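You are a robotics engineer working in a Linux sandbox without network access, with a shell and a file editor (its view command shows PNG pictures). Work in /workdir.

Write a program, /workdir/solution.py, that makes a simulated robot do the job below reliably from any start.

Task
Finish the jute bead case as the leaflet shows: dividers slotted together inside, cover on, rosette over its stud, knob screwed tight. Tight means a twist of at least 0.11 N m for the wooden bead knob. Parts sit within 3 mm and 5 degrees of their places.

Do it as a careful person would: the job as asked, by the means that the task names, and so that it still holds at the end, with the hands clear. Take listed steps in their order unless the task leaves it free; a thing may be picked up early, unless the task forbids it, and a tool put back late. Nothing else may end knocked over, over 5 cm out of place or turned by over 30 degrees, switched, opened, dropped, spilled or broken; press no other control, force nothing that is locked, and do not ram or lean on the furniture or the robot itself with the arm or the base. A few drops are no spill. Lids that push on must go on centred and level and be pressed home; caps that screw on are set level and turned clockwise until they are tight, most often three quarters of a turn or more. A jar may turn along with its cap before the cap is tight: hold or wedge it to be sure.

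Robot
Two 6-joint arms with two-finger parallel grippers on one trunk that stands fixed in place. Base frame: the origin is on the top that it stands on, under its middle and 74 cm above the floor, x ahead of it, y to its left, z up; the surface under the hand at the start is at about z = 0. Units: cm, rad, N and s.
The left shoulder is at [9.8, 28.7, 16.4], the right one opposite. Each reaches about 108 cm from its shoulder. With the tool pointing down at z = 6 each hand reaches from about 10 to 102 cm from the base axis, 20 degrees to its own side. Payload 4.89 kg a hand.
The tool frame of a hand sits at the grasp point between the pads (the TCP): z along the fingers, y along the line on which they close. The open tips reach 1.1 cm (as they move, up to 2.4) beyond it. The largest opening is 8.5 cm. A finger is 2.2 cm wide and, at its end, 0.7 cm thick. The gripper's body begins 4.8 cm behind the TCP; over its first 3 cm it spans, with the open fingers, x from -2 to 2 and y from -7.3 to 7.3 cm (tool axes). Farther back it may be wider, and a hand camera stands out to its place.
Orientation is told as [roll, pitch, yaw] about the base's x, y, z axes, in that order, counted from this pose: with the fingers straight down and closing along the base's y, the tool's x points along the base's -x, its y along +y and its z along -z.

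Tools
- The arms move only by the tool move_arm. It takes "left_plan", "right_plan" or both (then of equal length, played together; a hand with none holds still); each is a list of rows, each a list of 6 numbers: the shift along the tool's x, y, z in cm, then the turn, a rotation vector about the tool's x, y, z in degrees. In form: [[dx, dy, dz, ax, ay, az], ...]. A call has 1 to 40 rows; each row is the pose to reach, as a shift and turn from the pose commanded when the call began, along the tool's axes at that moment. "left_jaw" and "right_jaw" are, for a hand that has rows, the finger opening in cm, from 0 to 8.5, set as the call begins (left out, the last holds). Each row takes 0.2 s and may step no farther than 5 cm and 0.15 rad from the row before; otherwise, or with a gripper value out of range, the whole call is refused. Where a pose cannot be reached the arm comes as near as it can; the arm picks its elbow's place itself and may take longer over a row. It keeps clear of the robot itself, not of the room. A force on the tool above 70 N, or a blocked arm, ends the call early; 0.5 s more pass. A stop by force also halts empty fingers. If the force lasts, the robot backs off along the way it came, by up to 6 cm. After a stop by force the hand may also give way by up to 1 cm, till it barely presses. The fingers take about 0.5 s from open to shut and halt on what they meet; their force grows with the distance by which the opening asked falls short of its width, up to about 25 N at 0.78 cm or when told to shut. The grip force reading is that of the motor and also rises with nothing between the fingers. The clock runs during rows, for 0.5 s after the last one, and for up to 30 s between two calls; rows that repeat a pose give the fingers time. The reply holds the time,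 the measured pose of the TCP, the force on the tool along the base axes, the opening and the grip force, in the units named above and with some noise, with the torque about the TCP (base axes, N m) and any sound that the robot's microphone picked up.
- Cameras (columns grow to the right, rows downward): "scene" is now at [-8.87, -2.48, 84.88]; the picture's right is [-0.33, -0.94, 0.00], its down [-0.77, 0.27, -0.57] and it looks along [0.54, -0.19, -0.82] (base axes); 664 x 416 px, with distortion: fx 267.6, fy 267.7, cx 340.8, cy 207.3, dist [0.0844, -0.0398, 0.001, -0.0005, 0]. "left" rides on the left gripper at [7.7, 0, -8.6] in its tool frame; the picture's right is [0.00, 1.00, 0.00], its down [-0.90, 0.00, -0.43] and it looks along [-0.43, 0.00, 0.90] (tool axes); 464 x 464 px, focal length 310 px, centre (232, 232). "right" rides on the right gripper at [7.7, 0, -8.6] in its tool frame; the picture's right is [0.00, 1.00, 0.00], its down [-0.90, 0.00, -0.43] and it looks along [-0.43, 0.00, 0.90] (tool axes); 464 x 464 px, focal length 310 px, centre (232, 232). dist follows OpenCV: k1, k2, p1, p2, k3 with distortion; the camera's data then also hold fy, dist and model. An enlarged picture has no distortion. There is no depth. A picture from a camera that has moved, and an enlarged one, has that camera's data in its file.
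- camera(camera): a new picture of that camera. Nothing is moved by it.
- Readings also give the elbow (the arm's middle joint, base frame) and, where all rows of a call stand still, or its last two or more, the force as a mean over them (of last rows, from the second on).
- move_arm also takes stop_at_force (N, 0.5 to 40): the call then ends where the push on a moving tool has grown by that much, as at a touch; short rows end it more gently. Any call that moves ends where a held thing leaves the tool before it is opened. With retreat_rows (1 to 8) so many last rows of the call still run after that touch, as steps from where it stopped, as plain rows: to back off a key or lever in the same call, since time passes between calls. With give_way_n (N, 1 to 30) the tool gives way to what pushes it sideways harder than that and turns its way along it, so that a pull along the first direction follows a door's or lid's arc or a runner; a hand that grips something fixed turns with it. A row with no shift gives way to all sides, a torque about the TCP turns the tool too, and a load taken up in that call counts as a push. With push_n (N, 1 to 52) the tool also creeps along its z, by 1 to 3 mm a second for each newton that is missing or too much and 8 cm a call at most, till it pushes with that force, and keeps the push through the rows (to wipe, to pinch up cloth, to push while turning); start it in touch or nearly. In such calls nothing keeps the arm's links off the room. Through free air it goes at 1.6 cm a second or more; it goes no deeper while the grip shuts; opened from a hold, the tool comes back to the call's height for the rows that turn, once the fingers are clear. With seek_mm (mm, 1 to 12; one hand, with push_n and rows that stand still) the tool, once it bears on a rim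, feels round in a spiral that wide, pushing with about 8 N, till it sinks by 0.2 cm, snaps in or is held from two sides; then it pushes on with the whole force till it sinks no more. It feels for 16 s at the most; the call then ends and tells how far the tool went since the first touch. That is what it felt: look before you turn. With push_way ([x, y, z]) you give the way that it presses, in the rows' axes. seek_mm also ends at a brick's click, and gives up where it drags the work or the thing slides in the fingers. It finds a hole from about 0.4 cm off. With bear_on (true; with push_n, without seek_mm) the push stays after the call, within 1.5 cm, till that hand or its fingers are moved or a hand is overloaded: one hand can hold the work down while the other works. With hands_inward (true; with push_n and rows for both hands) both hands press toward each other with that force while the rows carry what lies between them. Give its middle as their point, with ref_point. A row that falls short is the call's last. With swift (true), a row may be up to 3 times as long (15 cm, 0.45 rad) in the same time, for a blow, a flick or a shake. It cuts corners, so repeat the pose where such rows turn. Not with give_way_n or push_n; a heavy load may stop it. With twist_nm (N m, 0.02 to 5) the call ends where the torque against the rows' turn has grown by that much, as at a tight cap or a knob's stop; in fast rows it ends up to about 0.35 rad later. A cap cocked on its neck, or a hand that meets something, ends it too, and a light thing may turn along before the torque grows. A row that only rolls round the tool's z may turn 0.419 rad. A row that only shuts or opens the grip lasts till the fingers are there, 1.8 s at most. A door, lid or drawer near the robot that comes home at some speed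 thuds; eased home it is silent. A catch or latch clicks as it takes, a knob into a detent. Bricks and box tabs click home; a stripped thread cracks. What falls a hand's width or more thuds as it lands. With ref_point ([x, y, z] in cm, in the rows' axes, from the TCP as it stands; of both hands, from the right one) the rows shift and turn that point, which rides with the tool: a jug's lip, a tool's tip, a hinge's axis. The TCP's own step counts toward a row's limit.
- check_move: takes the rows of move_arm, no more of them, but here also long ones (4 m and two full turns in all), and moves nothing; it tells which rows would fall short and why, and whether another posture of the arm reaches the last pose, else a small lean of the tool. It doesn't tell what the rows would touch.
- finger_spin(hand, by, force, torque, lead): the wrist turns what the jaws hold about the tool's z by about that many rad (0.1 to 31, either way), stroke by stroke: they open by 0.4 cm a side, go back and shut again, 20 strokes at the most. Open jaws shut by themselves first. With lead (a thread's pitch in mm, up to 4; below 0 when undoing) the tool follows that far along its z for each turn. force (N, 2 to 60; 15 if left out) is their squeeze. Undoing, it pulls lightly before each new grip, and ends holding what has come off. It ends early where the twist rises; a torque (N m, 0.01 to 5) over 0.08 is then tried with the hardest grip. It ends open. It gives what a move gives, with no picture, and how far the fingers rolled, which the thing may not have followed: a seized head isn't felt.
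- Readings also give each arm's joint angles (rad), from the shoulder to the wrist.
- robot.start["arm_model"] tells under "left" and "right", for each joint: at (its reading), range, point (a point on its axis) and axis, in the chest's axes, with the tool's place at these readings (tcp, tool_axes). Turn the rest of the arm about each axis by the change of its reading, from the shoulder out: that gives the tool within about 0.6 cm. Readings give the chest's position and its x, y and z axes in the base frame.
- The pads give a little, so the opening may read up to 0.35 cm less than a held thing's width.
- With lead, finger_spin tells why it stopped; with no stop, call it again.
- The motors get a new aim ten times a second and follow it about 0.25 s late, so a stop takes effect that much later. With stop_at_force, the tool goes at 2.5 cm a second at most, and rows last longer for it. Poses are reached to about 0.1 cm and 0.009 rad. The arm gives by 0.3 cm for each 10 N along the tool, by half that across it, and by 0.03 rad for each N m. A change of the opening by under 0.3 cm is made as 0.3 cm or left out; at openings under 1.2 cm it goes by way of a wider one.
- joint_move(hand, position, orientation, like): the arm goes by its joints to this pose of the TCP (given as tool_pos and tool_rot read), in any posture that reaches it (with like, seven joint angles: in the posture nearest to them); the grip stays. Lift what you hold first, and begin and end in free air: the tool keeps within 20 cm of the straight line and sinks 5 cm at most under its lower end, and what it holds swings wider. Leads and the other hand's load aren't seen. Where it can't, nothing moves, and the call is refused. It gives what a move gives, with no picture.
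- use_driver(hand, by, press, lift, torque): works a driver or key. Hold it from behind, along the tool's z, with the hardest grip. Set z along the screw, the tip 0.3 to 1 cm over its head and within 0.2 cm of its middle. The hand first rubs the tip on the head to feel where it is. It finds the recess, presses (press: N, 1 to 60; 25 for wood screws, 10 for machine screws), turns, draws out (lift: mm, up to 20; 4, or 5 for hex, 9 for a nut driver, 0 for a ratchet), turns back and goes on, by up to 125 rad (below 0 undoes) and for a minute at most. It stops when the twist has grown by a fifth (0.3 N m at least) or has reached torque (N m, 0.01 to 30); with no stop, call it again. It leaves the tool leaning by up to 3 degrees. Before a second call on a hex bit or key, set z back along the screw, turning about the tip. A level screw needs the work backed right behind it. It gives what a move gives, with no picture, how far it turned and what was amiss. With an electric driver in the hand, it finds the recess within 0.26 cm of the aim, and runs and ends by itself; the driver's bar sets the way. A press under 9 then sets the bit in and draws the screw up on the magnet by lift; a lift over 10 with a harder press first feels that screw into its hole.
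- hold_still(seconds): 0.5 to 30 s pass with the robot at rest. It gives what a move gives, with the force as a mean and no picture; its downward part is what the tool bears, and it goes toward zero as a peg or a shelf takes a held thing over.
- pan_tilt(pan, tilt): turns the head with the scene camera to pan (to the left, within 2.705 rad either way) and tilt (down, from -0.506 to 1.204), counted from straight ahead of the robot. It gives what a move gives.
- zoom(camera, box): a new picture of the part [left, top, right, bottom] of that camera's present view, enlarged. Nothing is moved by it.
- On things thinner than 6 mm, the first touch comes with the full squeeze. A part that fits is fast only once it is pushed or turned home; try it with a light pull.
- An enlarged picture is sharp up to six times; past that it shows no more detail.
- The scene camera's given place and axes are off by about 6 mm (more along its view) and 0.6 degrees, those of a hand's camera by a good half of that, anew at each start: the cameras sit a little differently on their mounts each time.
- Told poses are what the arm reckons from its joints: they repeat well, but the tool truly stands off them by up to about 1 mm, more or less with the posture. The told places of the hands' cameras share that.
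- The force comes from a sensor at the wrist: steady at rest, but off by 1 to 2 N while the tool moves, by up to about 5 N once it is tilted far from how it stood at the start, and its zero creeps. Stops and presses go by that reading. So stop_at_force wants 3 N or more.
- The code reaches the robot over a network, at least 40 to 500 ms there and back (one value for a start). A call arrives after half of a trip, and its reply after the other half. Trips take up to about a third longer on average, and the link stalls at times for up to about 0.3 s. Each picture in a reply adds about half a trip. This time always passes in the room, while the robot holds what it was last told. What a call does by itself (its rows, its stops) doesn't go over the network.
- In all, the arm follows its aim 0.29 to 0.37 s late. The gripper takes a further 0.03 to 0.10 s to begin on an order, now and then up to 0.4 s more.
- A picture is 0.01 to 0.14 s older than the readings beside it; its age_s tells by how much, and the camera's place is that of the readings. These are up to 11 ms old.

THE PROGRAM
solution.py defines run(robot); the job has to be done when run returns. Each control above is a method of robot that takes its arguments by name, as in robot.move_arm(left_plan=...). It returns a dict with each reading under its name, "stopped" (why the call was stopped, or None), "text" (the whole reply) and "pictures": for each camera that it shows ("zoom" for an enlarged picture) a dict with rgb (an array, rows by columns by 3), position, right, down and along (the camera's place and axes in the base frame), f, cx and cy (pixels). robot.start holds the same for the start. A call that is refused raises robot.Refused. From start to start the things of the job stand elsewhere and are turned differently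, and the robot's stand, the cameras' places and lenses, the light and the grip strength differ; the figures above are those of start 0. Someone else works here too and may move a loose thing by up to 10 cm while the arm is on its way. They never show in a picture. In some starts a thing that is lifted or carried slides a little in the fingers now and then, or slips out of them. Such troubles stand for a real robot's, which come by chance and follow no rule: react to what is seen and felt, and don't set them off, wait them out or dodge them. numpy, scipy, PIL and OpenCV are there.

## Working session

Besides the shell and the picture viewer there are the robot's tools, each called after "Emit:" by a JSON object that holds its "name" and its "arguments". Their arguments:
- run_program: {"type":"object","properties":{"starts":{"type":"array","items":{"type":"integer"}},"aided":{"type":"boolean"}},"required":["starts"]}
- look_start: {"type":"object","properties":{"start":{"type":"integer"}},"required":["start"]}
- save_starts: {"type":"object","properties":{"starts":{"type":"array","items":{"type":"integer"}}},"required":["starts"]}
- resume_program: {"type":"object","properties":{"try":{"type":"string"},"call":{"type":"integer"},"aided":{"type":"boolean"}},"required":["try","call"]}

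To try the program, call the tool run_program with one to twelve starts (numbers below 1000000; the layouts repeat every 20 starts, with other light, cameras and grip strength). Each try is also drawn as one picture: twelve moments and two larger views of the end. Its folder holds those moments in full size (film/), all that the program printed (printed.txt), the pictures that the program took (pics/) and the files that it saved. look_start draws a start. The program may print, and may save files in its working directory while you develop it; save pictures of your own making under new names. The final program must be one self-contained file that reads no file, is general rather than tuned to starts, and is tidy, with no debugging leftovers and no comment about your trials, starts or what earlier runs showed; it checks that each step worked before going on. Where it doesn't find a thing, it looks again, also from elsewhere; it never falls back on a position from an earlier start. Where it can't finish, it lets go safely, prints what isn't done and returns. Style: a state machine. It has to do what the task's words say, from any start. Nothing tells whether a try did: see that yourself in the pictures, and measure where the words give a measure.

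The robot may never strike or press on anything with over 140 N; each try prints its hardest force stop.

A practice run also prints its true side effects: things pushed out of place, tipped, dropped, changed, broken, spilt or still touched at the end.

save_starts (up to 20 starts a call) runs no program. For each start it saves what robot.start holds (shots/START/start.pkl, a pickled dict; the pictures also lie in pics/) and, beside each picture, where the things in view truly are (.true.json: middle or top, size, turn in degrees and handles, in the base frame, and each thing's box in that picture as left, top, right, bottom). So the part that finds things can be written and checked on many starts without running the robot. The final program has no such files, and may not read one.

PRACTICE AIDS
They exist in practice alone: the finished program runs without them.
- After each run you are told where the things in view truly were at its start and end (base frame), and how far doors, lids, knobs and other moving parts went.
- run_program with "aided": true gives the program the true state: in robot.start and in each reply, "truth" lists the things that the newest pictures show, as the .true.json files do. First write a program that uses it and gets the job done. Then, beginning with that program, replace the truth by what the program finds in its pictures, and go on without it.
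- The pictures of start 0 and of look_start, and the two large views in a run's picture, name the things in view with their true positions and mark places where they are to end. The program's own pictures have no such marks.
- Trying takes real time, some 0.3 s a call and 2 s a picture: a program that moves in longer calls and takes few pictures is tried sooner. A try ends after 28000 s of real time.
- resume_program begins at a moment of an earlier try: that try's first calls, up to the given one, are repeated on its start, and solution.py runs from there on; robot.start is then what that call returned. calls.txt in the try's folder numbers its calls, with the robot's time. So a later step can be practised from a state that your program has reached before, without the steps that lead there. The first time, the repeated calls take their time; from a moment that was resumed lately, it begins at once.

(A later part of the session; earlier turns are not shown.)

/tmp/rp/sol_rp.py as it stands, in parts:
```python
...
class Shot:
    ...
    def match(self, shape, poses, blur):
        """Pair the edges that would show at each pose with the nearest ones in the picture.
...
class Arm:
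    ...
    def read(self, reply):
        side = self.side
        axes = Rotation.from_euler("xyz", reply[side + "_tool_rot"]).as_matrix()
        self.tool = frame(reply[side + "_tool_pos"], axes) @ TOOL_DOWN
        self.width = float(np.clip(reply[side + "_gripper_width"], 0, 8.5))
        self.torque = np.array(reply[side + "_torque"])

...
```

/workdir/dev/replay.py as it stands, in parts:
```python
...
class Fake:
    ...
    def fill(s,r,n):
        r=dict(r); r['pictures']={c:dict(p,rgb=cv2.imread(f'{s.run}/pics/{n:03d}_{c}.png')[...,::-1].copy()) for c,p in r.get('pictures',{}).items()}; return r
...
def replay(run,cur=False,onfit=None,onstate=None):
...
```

```bash
cd /workdir && cat dev/src/50_cell.py dev/src/60_search.py
```

```text
# --------------------------------------------------------- both arms among the known things

BOARD = board_boxes()
TABLE = box((-20, 70), (-85, 85), (-6, 0))
WALL = box((70, 90), (-100, 100), (-6, 100))
MAST = box((-12, 7), (-7, 7), (0, 100))
UNSEEN_BOARD = box((10, 70), (-85, 85), (0, 8))
UNSEEN_LEAFLET = np.array([box((42, 70), (-45, 45), (0, 14)), box((48, 70), (-45, 45), (0, 27))])
LOW_THINGS = 6.8  # nothing on the board is higher, until the cover is on
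MARGIN = 0.5


def lowest(boxes):
    return (boxes[..., 2, 3] - np.abs(boxes[..., 2, :3]).sum(-1)).min(-1)


class Cell:
    def __init__(self, robot):
        self.arms = [Arm(robot, "left"), Arm(robot, "right")]
        self.board = self.leaflet = None
        self.parts = kit()

    def other(self, arm):
        return self.arms[arm is self.arms[0]]

    def nearest_first(self, point):
        return sorted(self.arms, key=lambda arm: norm(arm.base[:2] - point[:2]))

    def place_of(self, part):
        return (part.on.pose if part.on else self.board) @ part.place

    def things(self, without=()):
        """The boxes of all that is known to lie or stand on the table."""
        boxes = [TABLE[None]]
        if self.board is not None:
            boxes.append(self.board @ BOARD)
        if self.leaflet is not None:
            boxes.append(self.leaflet @ LEAFLET.boxes)
        return np.concatenate(boxes + [part.pose @ part.kind.shape.boxes for part in self.parts
                                       if part.pose is not None and part not in without])

    def gaps(self, arm, tools, hand=None, without=(), alone=False):
        """How much room the arm has at each tool pose; -inf where the pose is out of reach."""
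        links, _, able = arm.posture(tools)
        gaps = np.full(len(tools), -np.inf)
        if not able.any():
            return gaps
        links, hand = links[able], tools[able, None] @ (arm.hand_boxes() if hand is None else hand)
        room = [self.things(without), [WALL, MAST]]
        room += [[UNSEEN_BOARD]] if self.board is None else []
        room += [UNSEEN_LEAFLET] if self.leaflet is None else []
        stands = [shift(*each.base[:2]) @ box((-7, 7), (-7, 7), (0, 23)) for each in self.arms]
        found = [clearance(hand, np.concatenate(room + [stands])),
                 clearance(links[:, 1:], np.concatenate(room)), clearance(hand, links[:, :1]) + 2]
        if not alone:
            both = np.concatenate([links, hand], 1)
            found.append(clearance(both, self.other(arm).body(), 4) - 1)
        gaps[able] = np.min(found, 0)
        return gaps

    def route(self, arm, goal, hand):
        """A clear way to the goal: up as far as needed, across and down. None if there is none."""
        ends = np.array([arm.aim, goal])
        near = norm(ends[1, :2, 3] - ends[0, :2, 3]) < 4
        tight = min(self.gaps(arm, ends, hand).min() - 0.1, MARGIN)
        bottoms = lowest(ends[:, None] @ hand)
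        heights = np.maximum(bottoms.min(), [0] * int(near) + [LOW_THINGS, 11.5, 17, 24, 31])
        for height, long_way in itertools.product(np.unique(heights), (False, True)):
            up, over = shift(z=np.maximum(height - bottoms, 0)) @ ends
            rise, fall = straight(ends[0], up), straight(over, goal)
            across = arm.arc(up, over, long_way)
            poses = np.concatenate([rise, across, fall])
            if np.abs(np.diff(arm.posture(poses)[1])).max() > 1:
                continue
            if (self.gaps(arm, across, hand).min() > (tight if near else MARGIN)
                    and self.gaps(arm, np.concatenate([rise, fall]), hand).min() > tight):
                return np.concatenate([rise, rise[-1:], across[2::3], [over], fall])
        return None

    def travel(self, arm, goals, opening=None, onward=lambda goal: []):
        """Go to the first of the goals to which there is a way, and tell which one that was.

        onward gives further poses that have to be in reach from a goal.
        """
        hand = arm.hand_boxes() if opening is None else np.concatenate(
            [arm.hand_boxes(opening), arm.hand_boxes()])
        for first_park in (None, self.other(arm), arm):
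            if first_park and not self.park(first_park):
                continue
            for index, goal in enumerate(goals):
                poses = self.route(arm, goal, hand)
                if poses is not None and arm.reaches(np.array([*poses, *onward(goal)])):
                    if not arm.follow(poses, opening):
                        raise Setback(f"the {arm.side} arm was stopped on its way")
                    return index
        return None

    def home(self, arm):
        return tool_pose((36, 0.85 * arm.base[1], 33))

    def park(self, arm):
        """Draw the arm back to its own side; tell if it has moved."""
        if norm(difference(arm.tool, self.home(arm))) < 1:
            return False
        poses = self.route(arm, self.home(arm), arm.hand_boxes())
        return poses is not None and arm.follow(poses)

    def shoot(self, arm, point=None, radius=0.0, without=()):
        screens = np.concatenate([arm.body(False)[:-1], self.other(arm).body(False)])
        return Shot(arm.picture(point, radius), arm.mount, screens).expect(self.things(without))

    def viewpoints(self, arm, point, distance):
        """Tool poses that have the point in view; the present one is the first if it does."""
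        yaw, pitch, u, v = combos(range(-165, 181, 15), range(-45, 46, 15), (-0.3, 0, 0.3),
                                  (-0.35, -0.1))
        tools = tool_pose((0, 0, 0), yaw, pitch)
        cameras = tools @ arm.lens
        rays = unit(np.einsum("nij,nj->ni", cameras[:, :3, :3], np.stack([u, v, u * 0 + 1], 1)))
        tools[:, :3, 3] = point - distance * rays - cameras[:, :3, 3]
        x, y, z = carry(inv(arm.aim @ arm.lens), np.array([point]))[0]
        if 0.8 < z / distance < 1.2 and abs(x) < 0.4 * z and -0.45 * z < y < 0.03 * z:
            tools = np.concatenate([[arm.aim], tools])
        return tools

    def look(self, arm, points, radius, distance, unlike=(), apart=30, without=(), cost=None):
        """Take a picture of the points along a clear line of sight that differs from those of
        the other shots. None if the arm finds no such place."""
        middle = np.mean(points, 0)
        tools = self.viewpoints(arm, middle, distance)
        eyes = (tools @ arm.lens)[:, :3, 3]
        rays = unit(middle - eyes)
        step = difference(arm.aim, tools)
        costs = norm(step[:, :3], axis=1) / 12 + norm(step[:, 3:], axis=1) + lean_of(tools) / 50
        costs += np.maximum(degrees_between(rays, -Z) - 55, 0) / 2 + (cost(rays) if cost else 0)
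        for shot in unlike:
            costs += np.maximum(apart - degrees_between(rays, middle - shot.eye), 0) / 2
        hidden = np.zeros((len(eyes), len(points)), bool)
        for solid in np.concatenate([self.things(without), self.other(arm).body(False)]):
            hidden |= ray_depth(eyes[:, None], points - eyes[:, None], solid) < 0.97
        order = np.argsort(costs + 12 * hidden.mean(1))
        for batch in np.array_split(order, 8):
            goals = tools[batch[self.gaps(arm, tools[batch]) > 1.5]]
            if not len(goals):
                continue
            if np.allclose(goals[0], arm.aim) or self.travel(arm, goals[:24:4]) is not None:
                return self.shoot(arm, middle, radius, without)
        return None


# --------------------------------------------------------------------- looking for things

def level_poses(xs, ys, z, yaws):
    x, y, yaw = combos(xs, ys, yaws)
    return shift(x, y, z) @ turn(Z, yaw)


def best_level(shape, shots, seeds, blur):
    """The best fit of a thing that stands level, from a grid of seeds."""
    outline = Shape(shape.edges[::max(1, len(shape.edges) // 60)], NO_BOXES, shape.shading)
    rough = scores(outline, shots, seeds, blur)[0]
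    play = leeway((2 * blur, 2 * blur, 0.05), (0.1, 0.1, 4))
    return best_fits(shape, shots, seeds[np.argsort(-rough)[:400]], play, blur)


def calibrate(shots, board):
    """The camera's true place on its mount, and the board's pose, from views of the case."""
    mount = np.eye(4)
    for play in (leeway(0.8, (1, 1, 2)), leeway(0.1, 0.3)):
        for shot in shots:
            shot.camera = shot.told @ mount
        fits = [(shot, fit_near(CASE, [shot], board, play)) for shot in shots]
        views = [(shot.told, inv(shot.camera) @ fit.pose, np.linalg.cholesky(fit.information).T)
                 for shot, fit in fits if fit.support > 0.45 and fit.count > 50]
        if len(views) < 3:
            raise Setback("the case was not seen well enough to calibrate a camera")
        guess = frame((*board[:2, 3], 0), board[:3, :3])
        spread = np.array([0.5] * 3 + [0.008] * 3 + [2, 2, 0.03, 0.001, 0.001, 0.1])

        def misfit(x):
            mount, board = from_step(x[:6]), nudged(guess, x[6:])
            return np.concatenate([root @ difference(told @ mount @ seen, board)
                                   for told, seen, root in views] + [x / spread])

        x = least_squares(misfit, np.zeros(12)).x
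        mount, board = from_step(x[:6]), nudged(guess, x[6:])
    return mount, board


def red_spots(shot, radius, count=3):
    """Where lines of sight to red things of this radius meet the surface behind them."""
    height, width = shot.depth.shape
    redness = cv2.GaussianBlur(shot.colours[..., 1], (0, 0), 2)
    u, v = 2 * np.float32(np.meshgrid(np.arange(width), np.arange(height)))
    size = np.float32(radius * shot.f / shot.depth)

    def around(scale):
        return np.sort([cv2.remap(redness, u + size * float(scale * np.cos(a)),
                                  v + size * float(scale * np.sin(a)), cv2.INTER_LINEAR,
                                  borderMode=cv2.BORDER_REPLICATE)
                        for a in np.arange(10) * np.pi / 5], 0)

    contrast = cv2.GaussianBlur(around(0.6)[2:].mean(0) - around(1.6)[-3], (0, 0), 1.5)
    points = shot.eye + shot.rays(np.dstack([u, v])) * shot.depth[..., None]
    contrast[(points[..., 2] > 11) | (shot.depth > 100)] = 0
    spots = []
    for _ in range(count):
        at = np.unravel_index(contrast.argmax(), contrast.shape)
        if contrast[at] > 0.06:
            spots.append((contrast[at], points[at]))
        contrast[np.hypot(u - u[at], v - v[at]) < 2 * size[at]] = 0
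    return spots


def round_poses(shots, radius):
    """Poses of a red round part at the spots in the shots, with its axis any way."""
    rng, seeds = np.random.default_rng(0), [NO_BOXES]
    for shot in shots:
        for _, point in red_spots(shot, radius, 2):
            back = unit(shot.eye - point)
            centres = (point + np.outer(rng.uniform(0.2, 2.0, 900) / max(back[2], 0.5), back)
                       + rng.normal(size=(900, 3)) * 0.12 * radius)
            axes = unit(rng.normal(size=(900, 3)) * (1, 1, radius ** 2 / 1.4))
            seeds.append(frame(centres, rotation(swing(Z, axes))))
    return np.concatenate(seeds)
```

```bash
cd /workdir && cat dev/src/70_job.py; cat dev/wrap.py dev/replay.py dev/lib.py; ls runs/013_start9 runs/013_start9/pics | head -80; head -30 runs/013_start9/calls.txt | cut -c1-150
```

```text
# ---------------------------------------------------------------------- the state machine

STANDOFF = 5.0  # from where a grasp is checked and approached
SEEN = 0.4  # the share of a part's edges that has to be found
SETBACKS_PER_PART = 8


class Job:
    """Each state is a method that returns the next state."""

    def __init__(self, robot):
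        self.robot, self.cell = robot, Cell(robot)
        self.part = self.arm = self.goal = None
        self.overviews, self.tries = [], Counter()

    def run(self):
        state = self.survey
        while state:
            try:
                state = state()
            except (Setback, self.robot.Refused) as trouble:
                state = self.after(trouble)

    def after(self, trouble):
        """The state in which to go on after a setback."""
        print(f"Setback: {trouble}")
        tries = self.part.tries if self.part else self.tries
        tries["setbacks"] += 1
        if tries["setbacks"] > SETBACKS_PER_PART:
            return self.give_up
        if not self.part:
            return self.survey
        if isinstance(trouble, Dropped):
            return self.note_drop
        return self.hover if self.holder else self.find

    @property
    def holder(self):
        return next((arm for arm in self.cell.arms if arm.part), None)

    # ---- getting to know the table

    def overview(self, arm, x, y, pitch):
        """A picture from high up, or None if the arm can't get there."""
        goals = tool_pose((x, y, 36), np.array([0, 30, -30]), pitch)
        if self.cell.travel(arm, goals[self.cell.gaps(arm, goals, alone=True) > 1]) is None:
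            return None
        return self.cell.shoot(arm)

    def survey(self):
        """Find the case and the leaflet from above."""
        cell, attempt = self.cell, self.tries["setbacks"]
        cell.board = cell.leaflet = None
        for arm in cell.arms:
            arm.slide(shift(z=max(37 - arm.aim[2, 3], 0)) @ arm.aim, jaw=8.5)
        x, y = 36 + 5 * (-1) ** attempt * (attempt > 0), 19 + 4 * (attempt % 3)
        shots = [self.overview(arm, x, np.copysign(y, arm.base[1]), 5) for arm in cell.arms]
        if None in shots:
            raise Setback("an arm found no way to a place over the table")
        grid = level_poses(np.arange(18, 46), np.arange(-20, 21), 0, range(0, 180, 6))
        case = max((best_level(CASE, [shot], grid, 0.45)[0] for shot in shots),
                   key=lambda fit: fit.score)
        grid = level_poses(np.arange(36, 62, 1.2), np.arange(-36, 37, 1.2), 0, range(-24, 25, 3))
        leaflet = best_level(LEAFLET, shots, grid, 0.6)[0]
        if case.support < SEEN:
            raise Setback("the case was not found")
        racked = [sum(scores(part.kind.shape, shots, pose[None], 0.4)[0][0]
                      for part, pose in zip(cell.parts, self.racked(board)))
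                  for board in case.pose @ HALF_TURN]
        cell.board = case.pose @ HALF_TURN[np.argmax(racked)]
        cell.leaflet = leaflet.pose if leaflet.support > 0.25 else None
        self.overviews = list(zip(cell.arms, shots))
        return self.calibrate

    @staticmethod
    def racked(board):
        return board @ shift(np.array(RACKS), 0, BOARD_TOP + 1.9) @ turn(Z, 90)

    def calibrate(self):
        """Look at the case's rim from several sides with each hand's camera."""
        cell, boards = self.cell, []
        middle = cell.board[:3, 3] + Z * RIM
        for arm in cell.arms[::-1]:
            cell.park(cell.other(arm))
            inward, shots = -np.sign(arm.base[1]), []
            for yaw, pitch, distance in ((90, -5, 24), (0, 10, 20), (-90, 15, 22), (-20, -15, 26)):
                tools = tool_pose((0, 0, 0), inward * yaw + np.array([0, 20, -20]), pitch)
                cameras = tools @ arm.lens
                rays = cameras[:, :3, :3] @ unit(np.array([0, -0.15, 1]))
                tools[:, :3, 3] = middle - distance * rays - cameras[:, :3, 3]
                if cell.travel(arm, tools[cell.gaps(arm, tools) > 1.5]) is not None:
                    shots.append(cell.shoot(arm).expect(NO_BOXES))
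            arm.mount, board = calibrate(shots, cell.board)
            boards.append(board)
        cell.board = nudged(boards[0], difference(*boards) / 2)
        return self.take_stock

    def take_stock(self):
        """Note roughly where every part lies, so that the hands keep clear of it."""
        cell = self.cell
        for arm, shot in self.overviews:
            shot.camera = shot.told @ arm.mount
        shots = [shot.expect(cell.things()) for _, shot in self.overviews]
        for part, pose in zip(cell.parts, self.racked(cell.board)):
            part.pose = pose
        for part in cell.parts[len(RACKS):]:
            fit = self.spot(part, shots)
            part.pose = fit and fit.pose
        return self.next_part

    # ---- finding a part

    def spot(self, part, shots, guess=None):
        """The best pose for the part in these shots that no known thing is in the way of."""
        shape, seeds = part.kind.shape, [NO_BOXES]
        if guess is not None:
            seeds.append(scatter(guess, leeway(0.4, 4), 600))
        if part.kind in (FLOWER, BEAD):
            seeds.append(round_poses(shots, norm(shape.boxes[0, :3, 0])))
        elif part.kind is LID and guess is None:
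            grid = level_poses(np.arange(15, 52), np.arange(-55, 56), BOARD_TOP + 0.7,
                               range(0, 180, 6))
            grid = grid[np.any([shot.sees(grid[:, :3, 3] + Z) for shot in shots], 0)]
            seeds.append([fit.pose for fit in best_level(shape, shots, grid, 0.45)])
        seeds = np.concatenate(seeds)
        if not len(seeds):
            return None
        rough = best_fits(shape, shots, seeds, leeway(0.6, 15), 0.25)
        seeds = scatter([fit.pose for fit in rough[:8]], leeway(0.2, 5), 100)
        fits = rough[:8] + best_fits(shape, shots, seeds, leeway(0.4, 10), 0.1, 24)
        poses = np.array([fit.pose for fit in fits])
        core = shape.boxes[0] @ np.diag([0.75, 0.75, 0.75, 1])
        free = clearance(poses[:, None] @ core, self.cell.things([part])) > -0.25
        return max(itertools.compress(fits, free), key=lambda fit: fit.score, default=None)

    def examine(self, part, guess):
        """Look closely at where the part is thought to be; tell if it is there."""
        shape = part.kind.shape
        points = carry(guess, shape.edges[::len(shape.edges) // 10, :3])
        for arm in self.cell.nearest_first(guess[:3, 3]):
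            shots = []
            for _ in range(2):
                shot = self.cell.look(arm, points, shape.radius + 2.5, 17 + 0.6 * shape.radius,
                                      shots, without=[part])
                shots += [shot] if shot else []
            if len(shots) == 2:
                fit = self.spot(part, shots, guess)
                if fit and fit.support > SEEN:
                    part.pose, part.sure = fit.pose, True
                    return True
                break
        return False

    def find(self):
        part = self.part
        if part.pose is not None and self.examine(part, part.pose):
            return self.grasp
        return self.search

    def search(self):
        """Look over the table from above, and closely at whatever may be the part."""
        cell, part = self.cell, self.part
        for x, y in ((30, -25), (30, 25), (32, 0), (32, -45), (32, 45)):
            arm = cell.nearest_first(np.array([x, y]))[0]
            shots = [self.overview(arm, x, y + d, 20) for d in (-7, 7)]
            shots = [shot.expect(cell.things([part])) for shot in shots if shot]
            fit = self.spot(part, shots) if shots else None
            if fit and self.examine(part, fit.pose):
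                return self.grasp
        part.pose = None
        raise Setback(f"the {part.kind.name} was not found")

    # ---- taking a part

    def next_part(self):
        self.part = next((part for part in self.cell.parts if not part.done), None)
        return self.find if self.part else self.finish

    def placings(self, arm, grip, opening):
        """Tool poses that put the part in its place when held so, the easiest first."""
        cell, part = self.cell, self.part
        tools = cell.place_of(part) @ part.kind.symmetries @ inv(grip)
        tools = tools[lean_of(tools) < 65]
        hand = gripper_boxes(opening)
        for height in (0, part.kind.hover):
            tools = tools[cell.gaps(arm, shift(z=height) @ tools, hand, [part], True) > 0.1]
        costs = np.abs(arm.posture(tools)[1]) + norm(difference(arm.aim, tools)[:, 3:], axis=1) / 2
        costs += degrees_between(tools[:, :3, 0], -X) / 200
        return tools[np.argsort(costs)]

    def grasp_choices(self, arm):
        """The grasps for which this arm has room, with their costs, the cheapest first."""
        cell, part = self.cell, self.part
        tools = part.pose @ np.array([grasp.tool for grasp in part.kind.grasps])
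        costs = np.array([grasp.cost for grasp in part.kind.grasps]) + lean_of(tools) / 12
        costs += np.abs(arm.posture(tools)[1]) + degrees_between(tools[:, :3, 0], -X) / 200
        for index in np.argsort(costs):
            grasp, tool = part.kind.grasps[index], tools[index]
            if lean_of(tool) > 65:
                continue
            way = tool @ shift(z=-np.linspace(0, STANDOFF, 5))
            gap = min(cell.gaps(arm, way, gripper_boxes(grasp.opening), [part], True).min(),
                      cell.gaps(arm, way[:1], gripper_boxes(grasp.width), [part], True)[0])
            if gap > 0:
                yield costs[index], grasp

    def grasp(self):
        """Go to the best grasp, make sure that the part is still there, and take it."""
        cell, part = self.cell, self.part
        for arm in cell.nearest_first(part.pose[:3, 3]):
            choices = (grasp for _, grasp in self.grasp_choices(arm)
                       if len(self.placings(arm, inv(grasp.tool), grasp.opening)))
            grasps = list(itertools.islice(choices, 40))
            if not grasps:
                continue
            goals = [part.pose @ grasp.tool @ shift(z=-STANDOFF) for grasp in grasps]
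            index = cell.travel(arm, goals, grasps[0].opening,
                                lambda goal: [goal @ shift(z=STANDOFF)])
            if index is not None:
                self.arm, self.held = arm, grasps[index]
                return self.close
        raise Setback(f"no hand can get at the {part.kind.name}")

    def close(self):
        cell, part, arm, grasp = self.cell, self.part, self.arm, self.held
        shape = part.kind.shape
        shot = cell.shoot(arm, part.pose[:3, 3], shape.radius + 1, [part])
        fit = fit_near(shape, [shot], part.pose, leeway((0.2, 0.2, 0.04), (0.7, 0.7, 1.5)))
        part.sure = False
        if fit.support < 0.8 * SEEN:
            raise Setback(f"the {part.kind.name} is no longer where it was seen")
        part.pose = fit.pose
        goal = part.pose @ grasp.tool
        arm.slide(goal @ shift(z=-3), jaw=grasp.opening)
        arm.slide(goal, 0.4, stop_at_force=5)
        short = (inv(arm.tool) @ goal)[2, 3]
        if short > 0.4:
            arm.slide(arm.aim @ shift(z=-STANDOFF))
            raise Setback(f"the fingers met something on their way to the {part.kind.name}")
        arm.set_jaw(0)
        if not 0.6 * grasp.width < arm.width < grasp.width + 0.4:
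            arm.set_jaw(grasp.opening)
            arm.slide(arm.aim @ shift(z=-STANDOFF))
            raise Setback(f"the fingers did not close on the {part.kind.name}")
        grip = inv(arm.tool) @ part.pose
        middle = (inv(grasp.tool) @ inv(grip))[1, 3]
        arm.take_up(part, shift(y=middle) @ grip)
        part.pose = None
        rise = max(LOW_THINGS - lowest(arm.tool @ arm.hand_boxes()), part.kind.entry + 1)
        arm.slide(shift(z=rise) @ arm.aim, 1.5)
        return self.hover

    def note_drop(self):
        arm = self.holder
        arm.let_go(3.0)
        self.part.pose = None
        arm.slide(shift(z=4) @ arm.aim)
        return self.search

    # ---- putting it in its place

    def hover(self):
        """Carry the part to just over its place."""
        cell, part, arm = self.cell, self.part, self.holder
        tools = self.placings(arm, arm.grip, self.held.opening)
        aside = part.kind.shape.radius if part.on else 0
        goals = [shift(*(-aside * unit(tool[:2, 0])), part.kind.hover) @ tool for tool in tools]
        index = cell.travel(arm, goals[:8])
        if index is None:
            raise Setback(f"the {part.kind.name} can't be put in place as it is held")
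        return self.align

    def measure(self):
        """See from both hands how the part is held; gives its place as the holding hand sees it."""
        cell, part, arm = self.cell, self.part, self.holder
        shape, held = part.kind.shape, arm.tool @ arm.grip
        seat, base = (STUD, part.on.pose) if part.on else (CASE, cell.board)
        points = np.vstack([carry(pose, each.edges[::len(each.edges) // 8, :3])
                            for each, pose in ((shape, held), (seat, base))])
        middle = (points.min(0) + points.max(0)) / 2
        radius = norm(points - middle, axis=1).max() + 1
        own = SimpleNamespace(eye=(arm.tool @ arm.lens)[:3, 3])
        face = held[:3, 1] if part.kind in (LONG, SHORT) else None
        side = cell.look(cell.other(arm), points, radius, 26, [own], 55, [part.on],
                         None if face is None else lambda rays: 12 * np.maximum(0.5 - np.abs(rays @ face), 0))
        arm.follow(arm.aim[None])
        shots = [cell.shoot(arm, middle, radius, [part.on])]
        covering = np.concatenate([held @ shape.boxes, cell.things([part.on])])
        fit = fit_near(seat, [shots[0].expect(covering)], base, leeway((0.15, 0.15, 0.03), (0.05, 0.05, 0.3)))
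        base = fit.pose if fit.support > SEEN else base
        if side:
            fit = fit_near(seat, [side.expect(covering)], base, leeway(0.15, 0.1))
            if fit.support > SEEN:
                side.camera = base @ inv(fit.pose) @ side.camera
            shots.append(side)
        for shot in shots:
            shot.expect(cell.things())
        if part.kind is FLOWER:
            shape = squeezed(shape, arm.grip[1, :3], (arm.width + 0.1) / 4.8)
        flat = part.kind in (LONG, SHORT)
        play = leeway((0.5, 0.06, 0.5), (1, 8, 1) if flat else (4, 8, 6), arm.tool[:3, :3])
        fit = fit_near(shape, shots, arm.tool @ arm.grip, play, 1500)
        if fit.support < 0.8 * SEEN:
            raise Setback(f"the {part.kind.name} is not seen in the hand")
        arm.grip = inv(arm.tool) @ fit.pose
        return base @ part.place

    def align(self):
        """Measure the part in the hand, and work out the tool pose that seats it."""
        part, arm = self.part, self.holder
        place = self.measure()
        held = arm.tool @ arm.grip
        places = place @ part.kind.symmetries
        place = places[norm(difference(held, places)[:, 3:], axis=1).argmin()]
        if part.on:
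            place = frame(place[:3, 3], rotation(swing(held[:3, 2], place[:3, 2])) @ held[:3, :3])
        self.goal = place @ inv(arm.grip)
        return self.insert

    def insert(self):
        """Line the part up over its place and lower it until it bears."""
        part, arm, kind = self.part, self.holder, self.part.kind
        above = shift(z=kind.hover) @ self.goal
        if norm(difference(arm.aim, above)[3:]) > 0.04:
            arm.slide(shift(z=0.7) @ arm.aim)
        for _ in range(3):
            arm.slide(above, 1.5)
            if norm((arm.tool @ arm.grip - above @ arm.grip)[:2, 3]) < 0.06:
                break
        arm.slide(shift(z=-0.4) @ self.goal, 0.2 if part.on else 0.3, stop_at_force=kind.push)
        height = arm.tool[2, 3] - self.goal[2, 3]
        if height > 0.3:
            arm.slide(above, 1.0)
            raise Setback(f"the {kind.name} stuck {height:.1f} cm over its place")
        return self.release

    def release(self):
        arm = self.arm = self.holder
        arm.let_go(self.held.opening)
        arm.slide(shift(z=2) @ arm.aim @ shift(z=-3), 2.0)
        return self.check

    def offset(self, part, place):
        """How far the part lies from this place, in cm and in degrees."""
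        step = difference(part.pose, place @ part.kind.symmetries)
        if part.on:
            tilt = degrees_between(part.pose[:3, 2], (place @ part.kind.symmetries)[:, :3, 2]).min()
            return norm(step[0, :3]), tilt
        return norm(step[0, :3]), np.degrees(norm(step[:, 3:], axis=1).min())

    def check(self):
        """Look at the part that has been let go from both hands."""
        cell, part = self.cell, self.part
        shape = part.kind.shape
        shots = [cell.shoot(arm, part.pose[:3, 3], shape.radius + 1, [part]) for arm in cell.arms]
        fit = fit_near(shape, shots, part.pose, leeway(0.3, 3))
        if fit.support < 0.8 * SEEN:
            raise Setback(f"the {part.kind.name} is not seen in its place")
        part.pose = fit.pose
        distance, angle = self.offset(part, cell.place_of(part))
        print(f"{part.kind.name}: {distance:.2f} cm and {angle:.1f} degrees from its place")
        if part.kind is BEAD:
            return self.screw
        if distance > 0.3 or angle > 4:
            raise Setback(f"the {part.kind.name} does not sit in its place")
        part.done = True
        return self.next_part

    def screw(self):
        """Take the knob from straight above and turn it until it is tight."""
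        cell, part, arm = self.cell, self.part, self.arm
        cell.park(cell.other(arm))
        centre = (self.goal @ arm.grip)[:3, 3]
        tool = tool_pose(centre + Z * (fingertip(2.4) - 0.6))
        if cell.travel(arm, [shift(z=3) @ tool], 3.8) is None:
            raise Setback("the hand can't get over the knob")
        arm.slide(tool, 0.4, stop_at_force=5)
        for _ in range(6):
            reply = self.robot.finger_spin(hand=arm.side, by=25, force=15, torque=0.2, lead=1.0)
            arm.took(reply)
            print(reply["stopped"], arm.tool[:3, 3])
            if reply["stopped"]:
                break
        arm.slide(shift(z=5) @ arm.aim, jaw=4.5)
        part.done = True
        return self.next_part

    # ---- ending

    def finish(self):
        for arm in self.cell.arms:
            self.cell.park(arm)
        print("The bead case is finished.")

    def give_up(self):
        left = ", ".join(part.kind.name for part in self.cell.parts if not part.done)
        print(f"Not done: {left}")


def run(robot):
    Job(robot).run()


# ===================== DEV WRAPPER =====================
import pickle as _pk, sys as _sys, time as _time, traceback as _tb, contextlib as _cl
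np.set_printoptions(precision=2,suppress=True,linewidth=220)
class _Rec:
    def __init__(s,robot): s._r=robot; s.start=robot.start; s.Refused=robot.Refused; s.calls=[]; s.last=robot.start; s.truth=robot.start.get('truth'); s.t=0
    def __getattr__(s,name):
        def call(**kw):
            hook=globals().get('_before')
            if hook: hook(s,name,kw)
            try: r=getattr(s._r,name)(**kw)
            except s.Refused as e:
                s.calls.append((name,kw,str(e))); print('   REFUSED',name,e); raise
            s.calls.append((name,kw,{k:({c:{a:b for a,b in p.items() if a!='rgb'} for c,p in v.items()} if k=='pictures' else v) for k,v in r.items()}))
            s.truth=r.get('truth',s.truth); s.t=r.get('t',s.t)
            if name not in('camera','zoom','check_move'):
                ex=[l for l in r['text'].split('\n') if not l.startswith(('t:','left_','right_','chest','head','left joints','right joints'))]
                h=kw.get('hand') or ('left' if 'left_plan' in kw else 'right')
                if ex or r['stopped']: print(f'   #{len(s.calls)}',name,h,r[h+'_tool_pos'],'F',r[h+'_wrist_force'],'w',r[h+'_gripper_width'],r['stopped'] or '',' | '.join(ex)[:160].replace('the force on the tool changed by as much as was asked; commanded pose now lies on the row\'s line','touch'))
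            elif name=='check_move' and 'every row' not in r['text']: print(f'   #{len(s.calls)} check',r['text'][:110].replace('\n',' '))
            return r
        return call
_REC=None; _FITS=[]
def _name(shape):
    for n,s in (('long',LONG.shape),('short',SHORT.shape),('cover',COVER),('rosette',ROSETTE),('knob',KNOB),('jute',CASE),('leaflet',LEAFLET),('stud',STUD)):
        if shape is s or (shape.boxes is s.boxes and len(s.boxes)): return n
    return '?'
def _err(n,pose):
    c=pose[:3,3]+pose[:3,2]*{'cover':1.6,'stud':1.6,'jute':3.5,'leaflet':13.3}.get(n,0)+pose[:3,0]*{'leaflet':9.5}.get(n,0)
    T=[t for t in (_REC.truth or []) if {'stud':'cover','jute':'jute bead case'}.get(n,n) in t['name']]
    s=f'{c} tilt {degrees_between(pose[:3,2],Z):.1f} yaw {np.degrees(np.arctan2(pose[1,0],pose[0,0])):.1f}'
    if T:
        t=min(T,key=lambda t:norm(c-t['centre'])); s+=f"  ERR {c-t['centre']} true tilt {t['tilt']} yaw {t['yaw']:.0f}"
    return s
def _note(tag,shape,shots,f):
    n=_name(shape)
    print(f'   #{len(_REC.calls)} f{len(_FITS)} {tag} {n} x{len(shots)}',f'sup {f.support:.2f} n {f.count:.0f} sc {f.score:.0f} {_err(n,f.pose)}' if f else None)
    hook=globals().get('_onfit')
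    if hook: hook(len(_FITS),tag,shape,shots,f)
    _FITS.append(None)
def _patch():
    g=globals()
    fn=g['fit_near']
    def fit_near(shape,shots,*a,**k):
        f=fn(shape,shots,*a,**k); who=_sys._getframe(1).f_code.co_name
        if who not in('calibrate','<listcomp>'): _note(who,shape,shots,f)
        return f
    g['fit_near']=fit_near
    bl=g['best_level']
    def best_level(shape,shots,*a,**k):
        f=bl(shape,shots,*a,**k); _note('level',shape,shots,f[0]); return f
    g['best_level']=best_level
    cal=g['calibrate']
    def calibrate(shots,board):
        m,b=cal(shots,board); s=to_step(m); print('   mount',len(shots),s[:3],np.degrees(s[3:]),'board',_err('jute',b)); return m,b
    g['calibrate']=calibrate
    sp=Job.spot
    def spot(self,part,shots,*a,**k):
        f=sp(self,part,shots,*a,**k); _note('spot',part.kind.shape,shots,f); return f
    Job.spot=spot
    for nm,f in list(vars(Job).items()):
        if callable(f) and nm in _STATES:
            def mk(f,nm):
                def w(self):
                    print(f'[{nm}] {self.part.kind.name if self.part else ""} #{len(_REC.calls)} t={_REC.t} cpu={_time.process_time()-_T0:.0f}')
                    hook=globals().get('_onstate')
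                    return (hook and hook(self,nm)) or f(self)
                return w
            setattr(Job,nm,mk(f,nm))
_STATES='survey calibrate take_stock find search grasp close note_drop hover align insert release check screw finish give_up hand_over press tighten review nudge set_down'.split()
_run=run
def run(robot):
    global _REC,_T0
    _T0=_time.process_time(); _REC=_Rec(robot); _patch()
    with open('log.txt','w',buffering=1) as f, _cl.redirect_stdout(f):
        try: _run(_REC)
        except Exception: _tb.print_exc(file=f)
    st={k:({c:{a:b for a,b in p.items() if a!='rgb'} for c,p in v.items()} if k=='pictures' else v) for k,v in robot.start.items()}
    _pk.dump((st,_REC.calls),open('calls.pkl','wb'))
    L=open('log.txt').read().split('\n')
    print('setbacks',sum(l.startswith('Setback') for l in L),'|',[l for l in L if l][-1][:150])
"""replay.py RUN [--cur] [fit numbers to draw...]; replays a recorded run, saving chosen fits to /tmp/fit_N.pkl and pics/a.png"""
import sys,os,glob,pickle,types,numpy as np,cv2
sys.path.insert(0,'/workdir/dev')
import lib
class End(BaseException): pass
class Fake:
    class Refused(Exception): pass
    def __init__(s,run):
        s.run=run; st,s.calls=pickle.load(open(run+'/calls.pkl','rb')); s.n=0; s.start=s.fill(st,0)
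    def fill(s,r,n):
        r=dict(r); r['pictures']={c:dict(p,rgb=cv2.imread(f'{s.run}/pics/{n:03d}_{c}.png')[...,::-1].copy()) for c,p in r.get('pictures',{}).items()}; return r
    def __getattr__(s,name):
        def call(**kw):
            if s.n>=len(s.calls) or s.calls[s.n][0]!=name: print('REPLAY ENDS at',s.n,name); raise End
            r=s.calls[s.n][2]; s.n+=1
            if isinstance(r,str): raise s.Refused(r)
            return s.fill(r,s.n)
        return call
def replay(run,cur=False,onfit=None,onstate=None):
    run=os.path.abspath(run)
    src=lib.source()+open('/workdir/dev/wrap.py').read() if cur else open(run+'/solution.py').read()
    os.makedirs('/tmp/rp',exist_ok=True); open('/tmp/rp/sol_rp.py','w').write(src); sys.path.insert(0,'/tmp/rp'); sys.modules.pop('sol_rp',None); sys.dont_write_bytecode=True
    import sol_rp as m
    if onfit: m._onfit=onfit
    if onstate:
        old=getattr(m,'_onstate',None); m._onstate=lambda j,n: onstate(j,n) or (old and old(j,n))
    cwd=os.getcwd(); os.chdir('/tmp/rp')
    try: m.run(Fake(run))
    except End: pass
    finally: os.chdir(cwd)
    return m
if __name__=='__main__':
    want=[int(a) for a in sys.argv[2:] if a.isdigit()]; ims=[]
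    def onfit(i,tag,shape,shots,f):
        if i in want:
            for s in shots:
                im=lib.overlay(s,[(shape,f.pose)] if f else []); cv2.putText(im,f'f{i} {tag}',(3,14),0,.5,(255,255,0)); ims.append(im)
            if i==max(want): raise End
    replay(sys.argv[1],'--cur' in sys.argv,onfit)
    if ims: lib.save(ims,'pics/a.png',4)
import sys,glob,pickle,time,types
sys.path.insert(0,'/workdir/dev')
def source(upto='99'):
    return ''.join(open(f).read() for f in sorted(glob.glob('/workdir/dev/src/*.py')) if f.split('/')[-1][:2]<=upto)
def load(g,upto='99'):
    open('/tmp/sol_dev.py','w').write(source(upto)); sys.path.insert(0,'/tmp')
    import sol_dev; g.update({k:v for k,v in vars(sol_dev).items() if not k.startswith('__')}); g['S']=sol_dev
    sol_dev.np.set_printoptions(precision=3,suppress=True,linewidth=200)
import numpy as np, cv2
def overlay(shot,items,edges=None,scale=1):
    im=cv2.resize(shot.rgb,None,fx=scale,fy=scale,interpolation=cv2.INTER_CUBIC)
    if edges is not None:
        e=shot.edge_map(edges)
        for (u,v),w in zip(e.points[:-1],e.weight): im[min(int((v+.5)*scale),im.shape[0]-1),min(int((u+.5)*scale),im.shape[1]-1)]=(0,int(255*w),255)
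    for shape,pose in items:
        n,p,a,g,q,c,l=shot.match(shape,pose[None],0.04)
        for (u,v),qq in zip((shot.project(p)[0]+.5)*scale-.5,q/np.maximum(l,1e-6)): cv2.circle(im,(int(u*16),int(v*16)),22,(0,255,0) if qq>.3 else (255,0,0),-1,cv2.LINE_AA,4)
    return im
def save(ims,out,cols=4,size=None):
    if size: ims=[cv2.resize(i,(size,size*i.shape[0]//i.shape[1]),interpolation=cv2.INTER_AREA) for i in ims]
    h=max(i.shape[0] for i in ims); w=max(i.shape[1] for i in ims)
    S=np.zeros((h*((len(ims)+cols-1)//cols),w*min(cols,len(ims)),3),np.uint8)
    for k,i in enumerate(ims): S[(k//cols)*h:(k//cols)*h+i.shape[0],(k%cols)*w:(k%cols)*w+i.shape[1]]=i
    cv2.imwrite(out,S[...,::-1])
runs/013_start9:
calls.pkl
calls.txt
film
film.png
log.txt
pics
printed.txt
solution.py

runs/013_start9/pics:
000_left.json
000_left.png
000_right.json
000_right.png
000_scene.json
000_scene.png
006_left.json
006_left.png
009_right.json
009_right.png
014_right.json
014_right.png
019_right.json
019_right.png
023_right.json
023_right.png
027_right.json
027_right.png
032_left.json
032_left.png
037_left.json
037_left.png
041_left.json
041_left.png
045_left.json
045_left.png
049_zoom.json
049_zoom.png
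053_zoom.json
053_zoom.png
056_zoom.json
056_zoom.png
068_zoom.json
068_zoom.png
071_left.json
071_left.png
075_zoom.json
075_zoom.png
077_left.json
077_left.png
081_zoom.json
081_zoom.png
083_left.json
083_left.png
086_zoom.json
086_zoom.png
089_left.json
089_left.png
092_zoom.json
092_zoom.png
094_left.json
094_left.png
104_zoom.json
104_zoom.png
106_left.json
106_left.png
113_zoom.json
113_zoom.png
114_zoom.json
114_zoom.png
117_zoom.json
117_zoom.png
121_zoom.json
121_zoom.png
124_zoom.json
124_zoom.png
137_right.json
137_right.png
141_right.json
1 1.2 s move_arm
2 2.8 s move_arm
3 3.1 s check_move
4 6.1 s move_arm
5 6.3 s camera
6 6.8 s check_move
7 9.9 s move_arm
8 10.2 s camera
9 15.2 s move_arm
10 15.5 s check_move
11 20.1 s move_arm
12 20.4 s camera
13 20.9 s check_move
14 25.6 s move_arm
15 25.9 s camera
16 26.4 s check_move
17 31.2 s move_arm
18 31.4 s camera
19 31.9 s check_move
20 36.5 s move_arm
21 36.7 s camera
22 42.4 s move_arm
23 42.7 s check_move
24 47.3 s move_arm
25 47.6 s camera
26 48.1 s check_move
27 52.9 s move_arm
28 53.2 s camera
29 53.7 s check_move
30 58.4 s move_arm
```

```bash
cd /workdir && python3 - <<'E'
import re
s=open('dev/replay.py').read()
s=s.replace("s.n=0; s.start=s.fill(st,0)","s.n=0; s.files=sorted((f for f in glob.glob(run+'/pics/*.png') if re.match(r'\\d+_(left|right|zoom|scene).png',os.path.basename(f)) and not os.path.basename(f).startswith('000')),key=lambda f:int(os.path.basename(f).split('_')[0])); s.start=s.fill(st,0)")
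s=s.replace("cv2.imread(f'{s.run}/pics/{n:03d}_{c}.png')","cv2.imread(s.files.pop(0) if n else f'{s.run}/pics/000_{c}.png')")
s=s.replace("import sys,os,","import re,sys,os,")
open('dev/replay.py','w').write(s)
E
cat runs/013_start9/log.txt | cut -c1-190 | head -90; time python3 dev/replay.py runs/013_start9 5 7 11 26
```

```text
[survey]  #0 t=0 cpu=0
   #8 f0 level jute x1 sup 0.50 n 121 sc 35 [31.44 -0.39  3.54] tilt 0.0 yaw 89.8  ERR [-1.06 -0.89  0.04] true tilt 0 yaw -90
   #8 f1 level jute x1 sup 0.44 n 128 sc 30 [32.79 -0.08  3.44] tilt 0.0 yaw 89.7  ERR [ 0.29 -0.58 -0.06] true tilt 0 yaw -90
   #8 f2 level leaflet x2 sup 0.57 n 79 sc 30 [59.42 -8.72 13.28] tilt 0.0 yaw 0.5  ERR [ 0.12 -0.62 -0.02] true tilt 0 yaw -90
[calibrate]  #8 t=9.9 cpu=2
   mount 4 [ 0.38  0.19 -0.51] [ 0.38  0.03 -0.14] board [32.54  0.49  3.51] tilt 0.1 yaw 89.8  ERR [ 0.04 -0.01  0.01] true tilt 0 yaw -90
   mount 4 [0.27 0.06 0.43] [0.03 0.51 0.11] board [32.53  0.47  3.52] tilt 0.0 yaw 89.8  ERR [ 0.03 -0.03  0.02] true tilt 0 yaw -90
[take_stock]  #34 t=63.9 cpu=5
   #34 f3 level cover x2 sup 0.61 n 191 sc 79 [ 36.68 -19.76   3.21] tilt 0.0 yaw 71.5  ERR [-0.02 -0.06  0.01] true tilt 0 yaw -109
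   #34 f4 spot cover x2 sup 0.61 n 191 sc 80 [ 36.66 -19.74   3.28] tilt 0.8 yaw 71.3  ERR [-0.04 -0.04  0.08] true tilt 0 yaw -109
   #34 f5 spot rosette x2 sup 0.63 n 87 sc 40 [ 22.8  -30.94   3.1 ] tilt 3.8 yaw -2.1  ERR [0.2  0.36 1.7 ] true tilt 0 yaw 119
   #34 f6 spot knob x2 None
[find] long divider #34 t=63.9 cpu=9
   #40 f7 spot long x2 sup 0.64 n 147 sc 64 [33.05 13.98  3.77] tilt 0.9 yaw 179.9  ERR [ 0.55 -0.02  0.97] true tilt 0 yaw 0
[grasp] long divider #40 t=77.0 cpu=10
[close] long divider #42 t=81.7 cpu=11
   #43 f8 close long x1 sup 0.75 n 73 sc 39 [33.05 13.96  3.77] tilt 1.0 yaw 179.9  ERR [ 0.55 -0.04  0.97] true tilt 0 yaw 0
[hover] long divider #47 t=90.4 cpu=11
[align] long divider #49 t=95.1 cpu=11
   #54 f9 measure jute x1 sup 0.70 n 84 sc 43 [32.61  0.35  3.52] tilt 0.0 yaw 89.8  ERR [ 0.01 -0.05  0.02] true tilt 0 yaw -90
   #54 f10 measure jute x1 sup 0.72 n 95 sc 48 [32.63  0.41  3.44] tilt 0.0 yaw 89.8  ERR [ 0.03  0.01 -0.06] true tilt 0 yaw -90
   #54 f11 measure long x2 sup 0.32 n 81 sc 10 [34.21  0.92  8.68] tilt 0.8 yaw 90.0  ERR [-0.19 -0.28  1.18] true tilt 7 yaw -90
Setback: the long divider is not seen in the hand
[hover] long divider #54 t=102.0 cpu=12
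[align] long divider #56 t=106.0 cpu=12
   #59 f12 measure jute x1 sup 0.69 n 85 sc 43 [32.62  0.35  3.52] tilt 0.0 yaw 89.8  ERR [ 0.02 -0.05  0.02] true tilt 0 yaw -90
   #59 f13 measure jute x1 sup 0.71 n 96 sc 48 [32.63  0.4   3.44] tilt 0.0 yaw 89.8  ERR [ 0.03  0.   -0.06] true tilt 0 yaw -90
   #59 f14 measure long x2 sup 0.30 n 82 sc 9 [34.23  0.91  9.01] tilt 1.0 yaw 90.4  ERR [-0.17 -0.29  1.41] true tilt 7 yaw -90
Setback: the long divider is not seen in the hand
[hover] long divider #59 t=108.1 cpu=13
[align] long divider #61 t=112.0 cpu=13
   #64 f15 measure jute x1 sup 0.69 n 85 sc 43 [32.62  0.35  3.52] tilt 0.0 yaw 89.8  ERR [ 0.02 -0.05  0.02] true tilt 0 yaw -90
   #64 f16 measure jute x1 sup 0.71 n 96 sc 48 [32.63  0.4   3.44] tilt 0.0 yaw 89.8  ERR [ 0.03  0.   -0.06] true tilt 0 yaw -90
   #64 f17 measure long x2 sup 0.31 n 82 sc 10 [34.23  0.89  8.76] tilt 0.8 yaw 90.4  ERR [-0.07 -0.31  1.16] true tilt 6 yaw -90
Setback: the long divider is not seen in the hand
[hover] long divider #64 t=114.0 cpu=14
[align] long divider #66 t=117.5 cpu=14
   #69 f18 measure jute x1 sup 0.65 n 85 sc 39 [32.59  0.34  3.52] tilt 0.0 yaw 89.8  ERR [-0.01 -0.06  0.02] true tilt 0 yaw -90
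   #69 f19 measure jute x1 sup 0.71 n 95 sc 48 [32.62  0.4   3.44] tilt 0.0 yaw 89.8  ERR [ 0.02  0.   -0.06] true tilt 0 yaw -90
   #69 f20 measure long x2 sup 0.31 n 85 sc 9 [34.22  0.97  8.39] tilt 6.9 yaw 90.5  ERR [-0.08 -0.23  0.89] true tilt 6 yaw -90
Setback: the long divider is not seen in the hand
[hover] long divider #69 t=119.4 cpu=15
[align] long divider #71 t=122.9 cpu=15
   #74 f21 measure jute x1 sup 0.70 n 85 sc 44 [32.58  0.34  3.52] tilt 0.0 yaw 89.8  ERR [-0.02 -0.06  0.02] true tilt 0 yaw -90
   #74 f22 measure jute x1 sup 0.72 n 95 sc 48 [32.63  0.4   3.44] tilt 0.0 yaw 89.8  ERR [ 0.03  0.   -0.06] true tilt 0 yaw -90
   #74 f23 measure long x2 sup 0.33 n 84 sc 11 [34.28  1.04  8.05] tilt 7.7 yaw 89.1  ERR [-0.02 -0.16  0.45] true tilt 5 yaw -90
[insert] long divider #74 t=124.8 cpu=16
   #78 move_arm left [34.24, 0.22, 7.52] F [-0.3, 0.0, -0.2] w 0.23 stopped in row 19 (left hand): the force on the tool changed by as much as was asked; the commanded pose now lies on the r
Setback: the long divider stuck 0.6 cm over its place
[hover] long divider #79 t=137.0 cpu=16
[align] long divider #81 t=139.5 cpu=16
   #84 f24 measure jute x1 sup 0.59 n 96 sc 38 [32.52  0.5   3.52] tilt 0.0 yaw 90.0  ERR [-0.08 -0.    0.02] true tilt 0 yaw -90
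   #84 f25 measure jute x1 sup 0.69 n 98 sc 46 [32.57  0.5   3.44] tilt 0.0 yaw 90.0  ERR [-0.03 -0.   -0.06] true tilt 0 yaw -90
   #84 f26 measure long x2 sup 0.53 n 96 sc 31 [34.2   0.65  8.46] tilt 0.7 yaw 90.3  ERR [ 0.   -0.05  0.06] true tilt 1 yaw -89
[insert] long divider #84 t=141.6 cpu=17
   #86 move_arm left [34.19, 0.17, 7.35] F [-0.4, -0.3, 1.0] w 0.23 stopped in row 21 (left hand): the force on the tool changed by as much as was asked; the commanded pose now lies on the r
[release] long divider #86 t=149.4 cpu=17
[check] long divider #88 t=153.1 cpu=17
   #90 f27 check long x2 sup 0.69 n 138 sc 67 [34.3   0.49  3.27] tilt 0.2 yaw 90.1  ERR [-0.   -0.01 -0.03] true tilt 0 yaw -90
long divider: 0.08 cm and 0.3 degrees from its place
[find] long divider #90 t=153.1 cpu=18
   #96 f28 spot long x2 sup 0.58 n 142 sc 54 [33.08 19.46  3.88] tilt 1.6 yaw 179.9  ERR [ 0.58 -0.04  1.08] true tilt 0 yaw 0
[grasp] long divider #96 t=161.2 cpu=19
[close] long divider #98 t=166.5 cpu=19
   #99 f29 close long x1 sup 0.70 n 72 sc 35 [33.08 19.42  3.88] tilt 1.7 yaw 179.9  ERR [ 0.58 -0.08  1.08] true tilt 0 yaw 0
[hover] long divider #103 t=175.3 cpu=19
   #105 move_arm left [31.89, 3.63, 11.51] F [-0.2, 0.8, 0.3] w 0.0 stopped in row 13 (left hand): the held thing left the tool; the commanded pose is now the measured one stopped in row 13 
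Setback: the long divider slipped out of the left hand
[note_drop] long divider #105 t=179.1 cpu=19
[search] long divider #107 t=182.8 cpu=19
   #113 f30 spot long x2 None
   #119 f31 spot long x2 None
   #126 f32 spot long x2 None
   #132 f33 spot long x2 None
   #138 f34 spot long x2 None
Setback: the long divider was not found
[find] long divider #138 t=227.9 cpu=21
[search] long divider #138 t=227.9 cpu=21
   #144 f35 spot long x2 None
   #150 f36 spot long x2 None
   #157 f37 spot long x2 None
   #163 f38 spot long x2 None
   #169 f39 spot long x2 None
Setback: the long divider was not found
[find] long divider #169 t=271.4 cpu=22
[search] long divider #169 t=271.4 cpu=22
   #175 f40 spot long x2 None
   #181 f41 spot long x2 None
   #188 f42 spot long x2 None
   #194 f43 spot long x2 None
real	0m18.687s
user	0m20.135s
sys	0m0.469s
```

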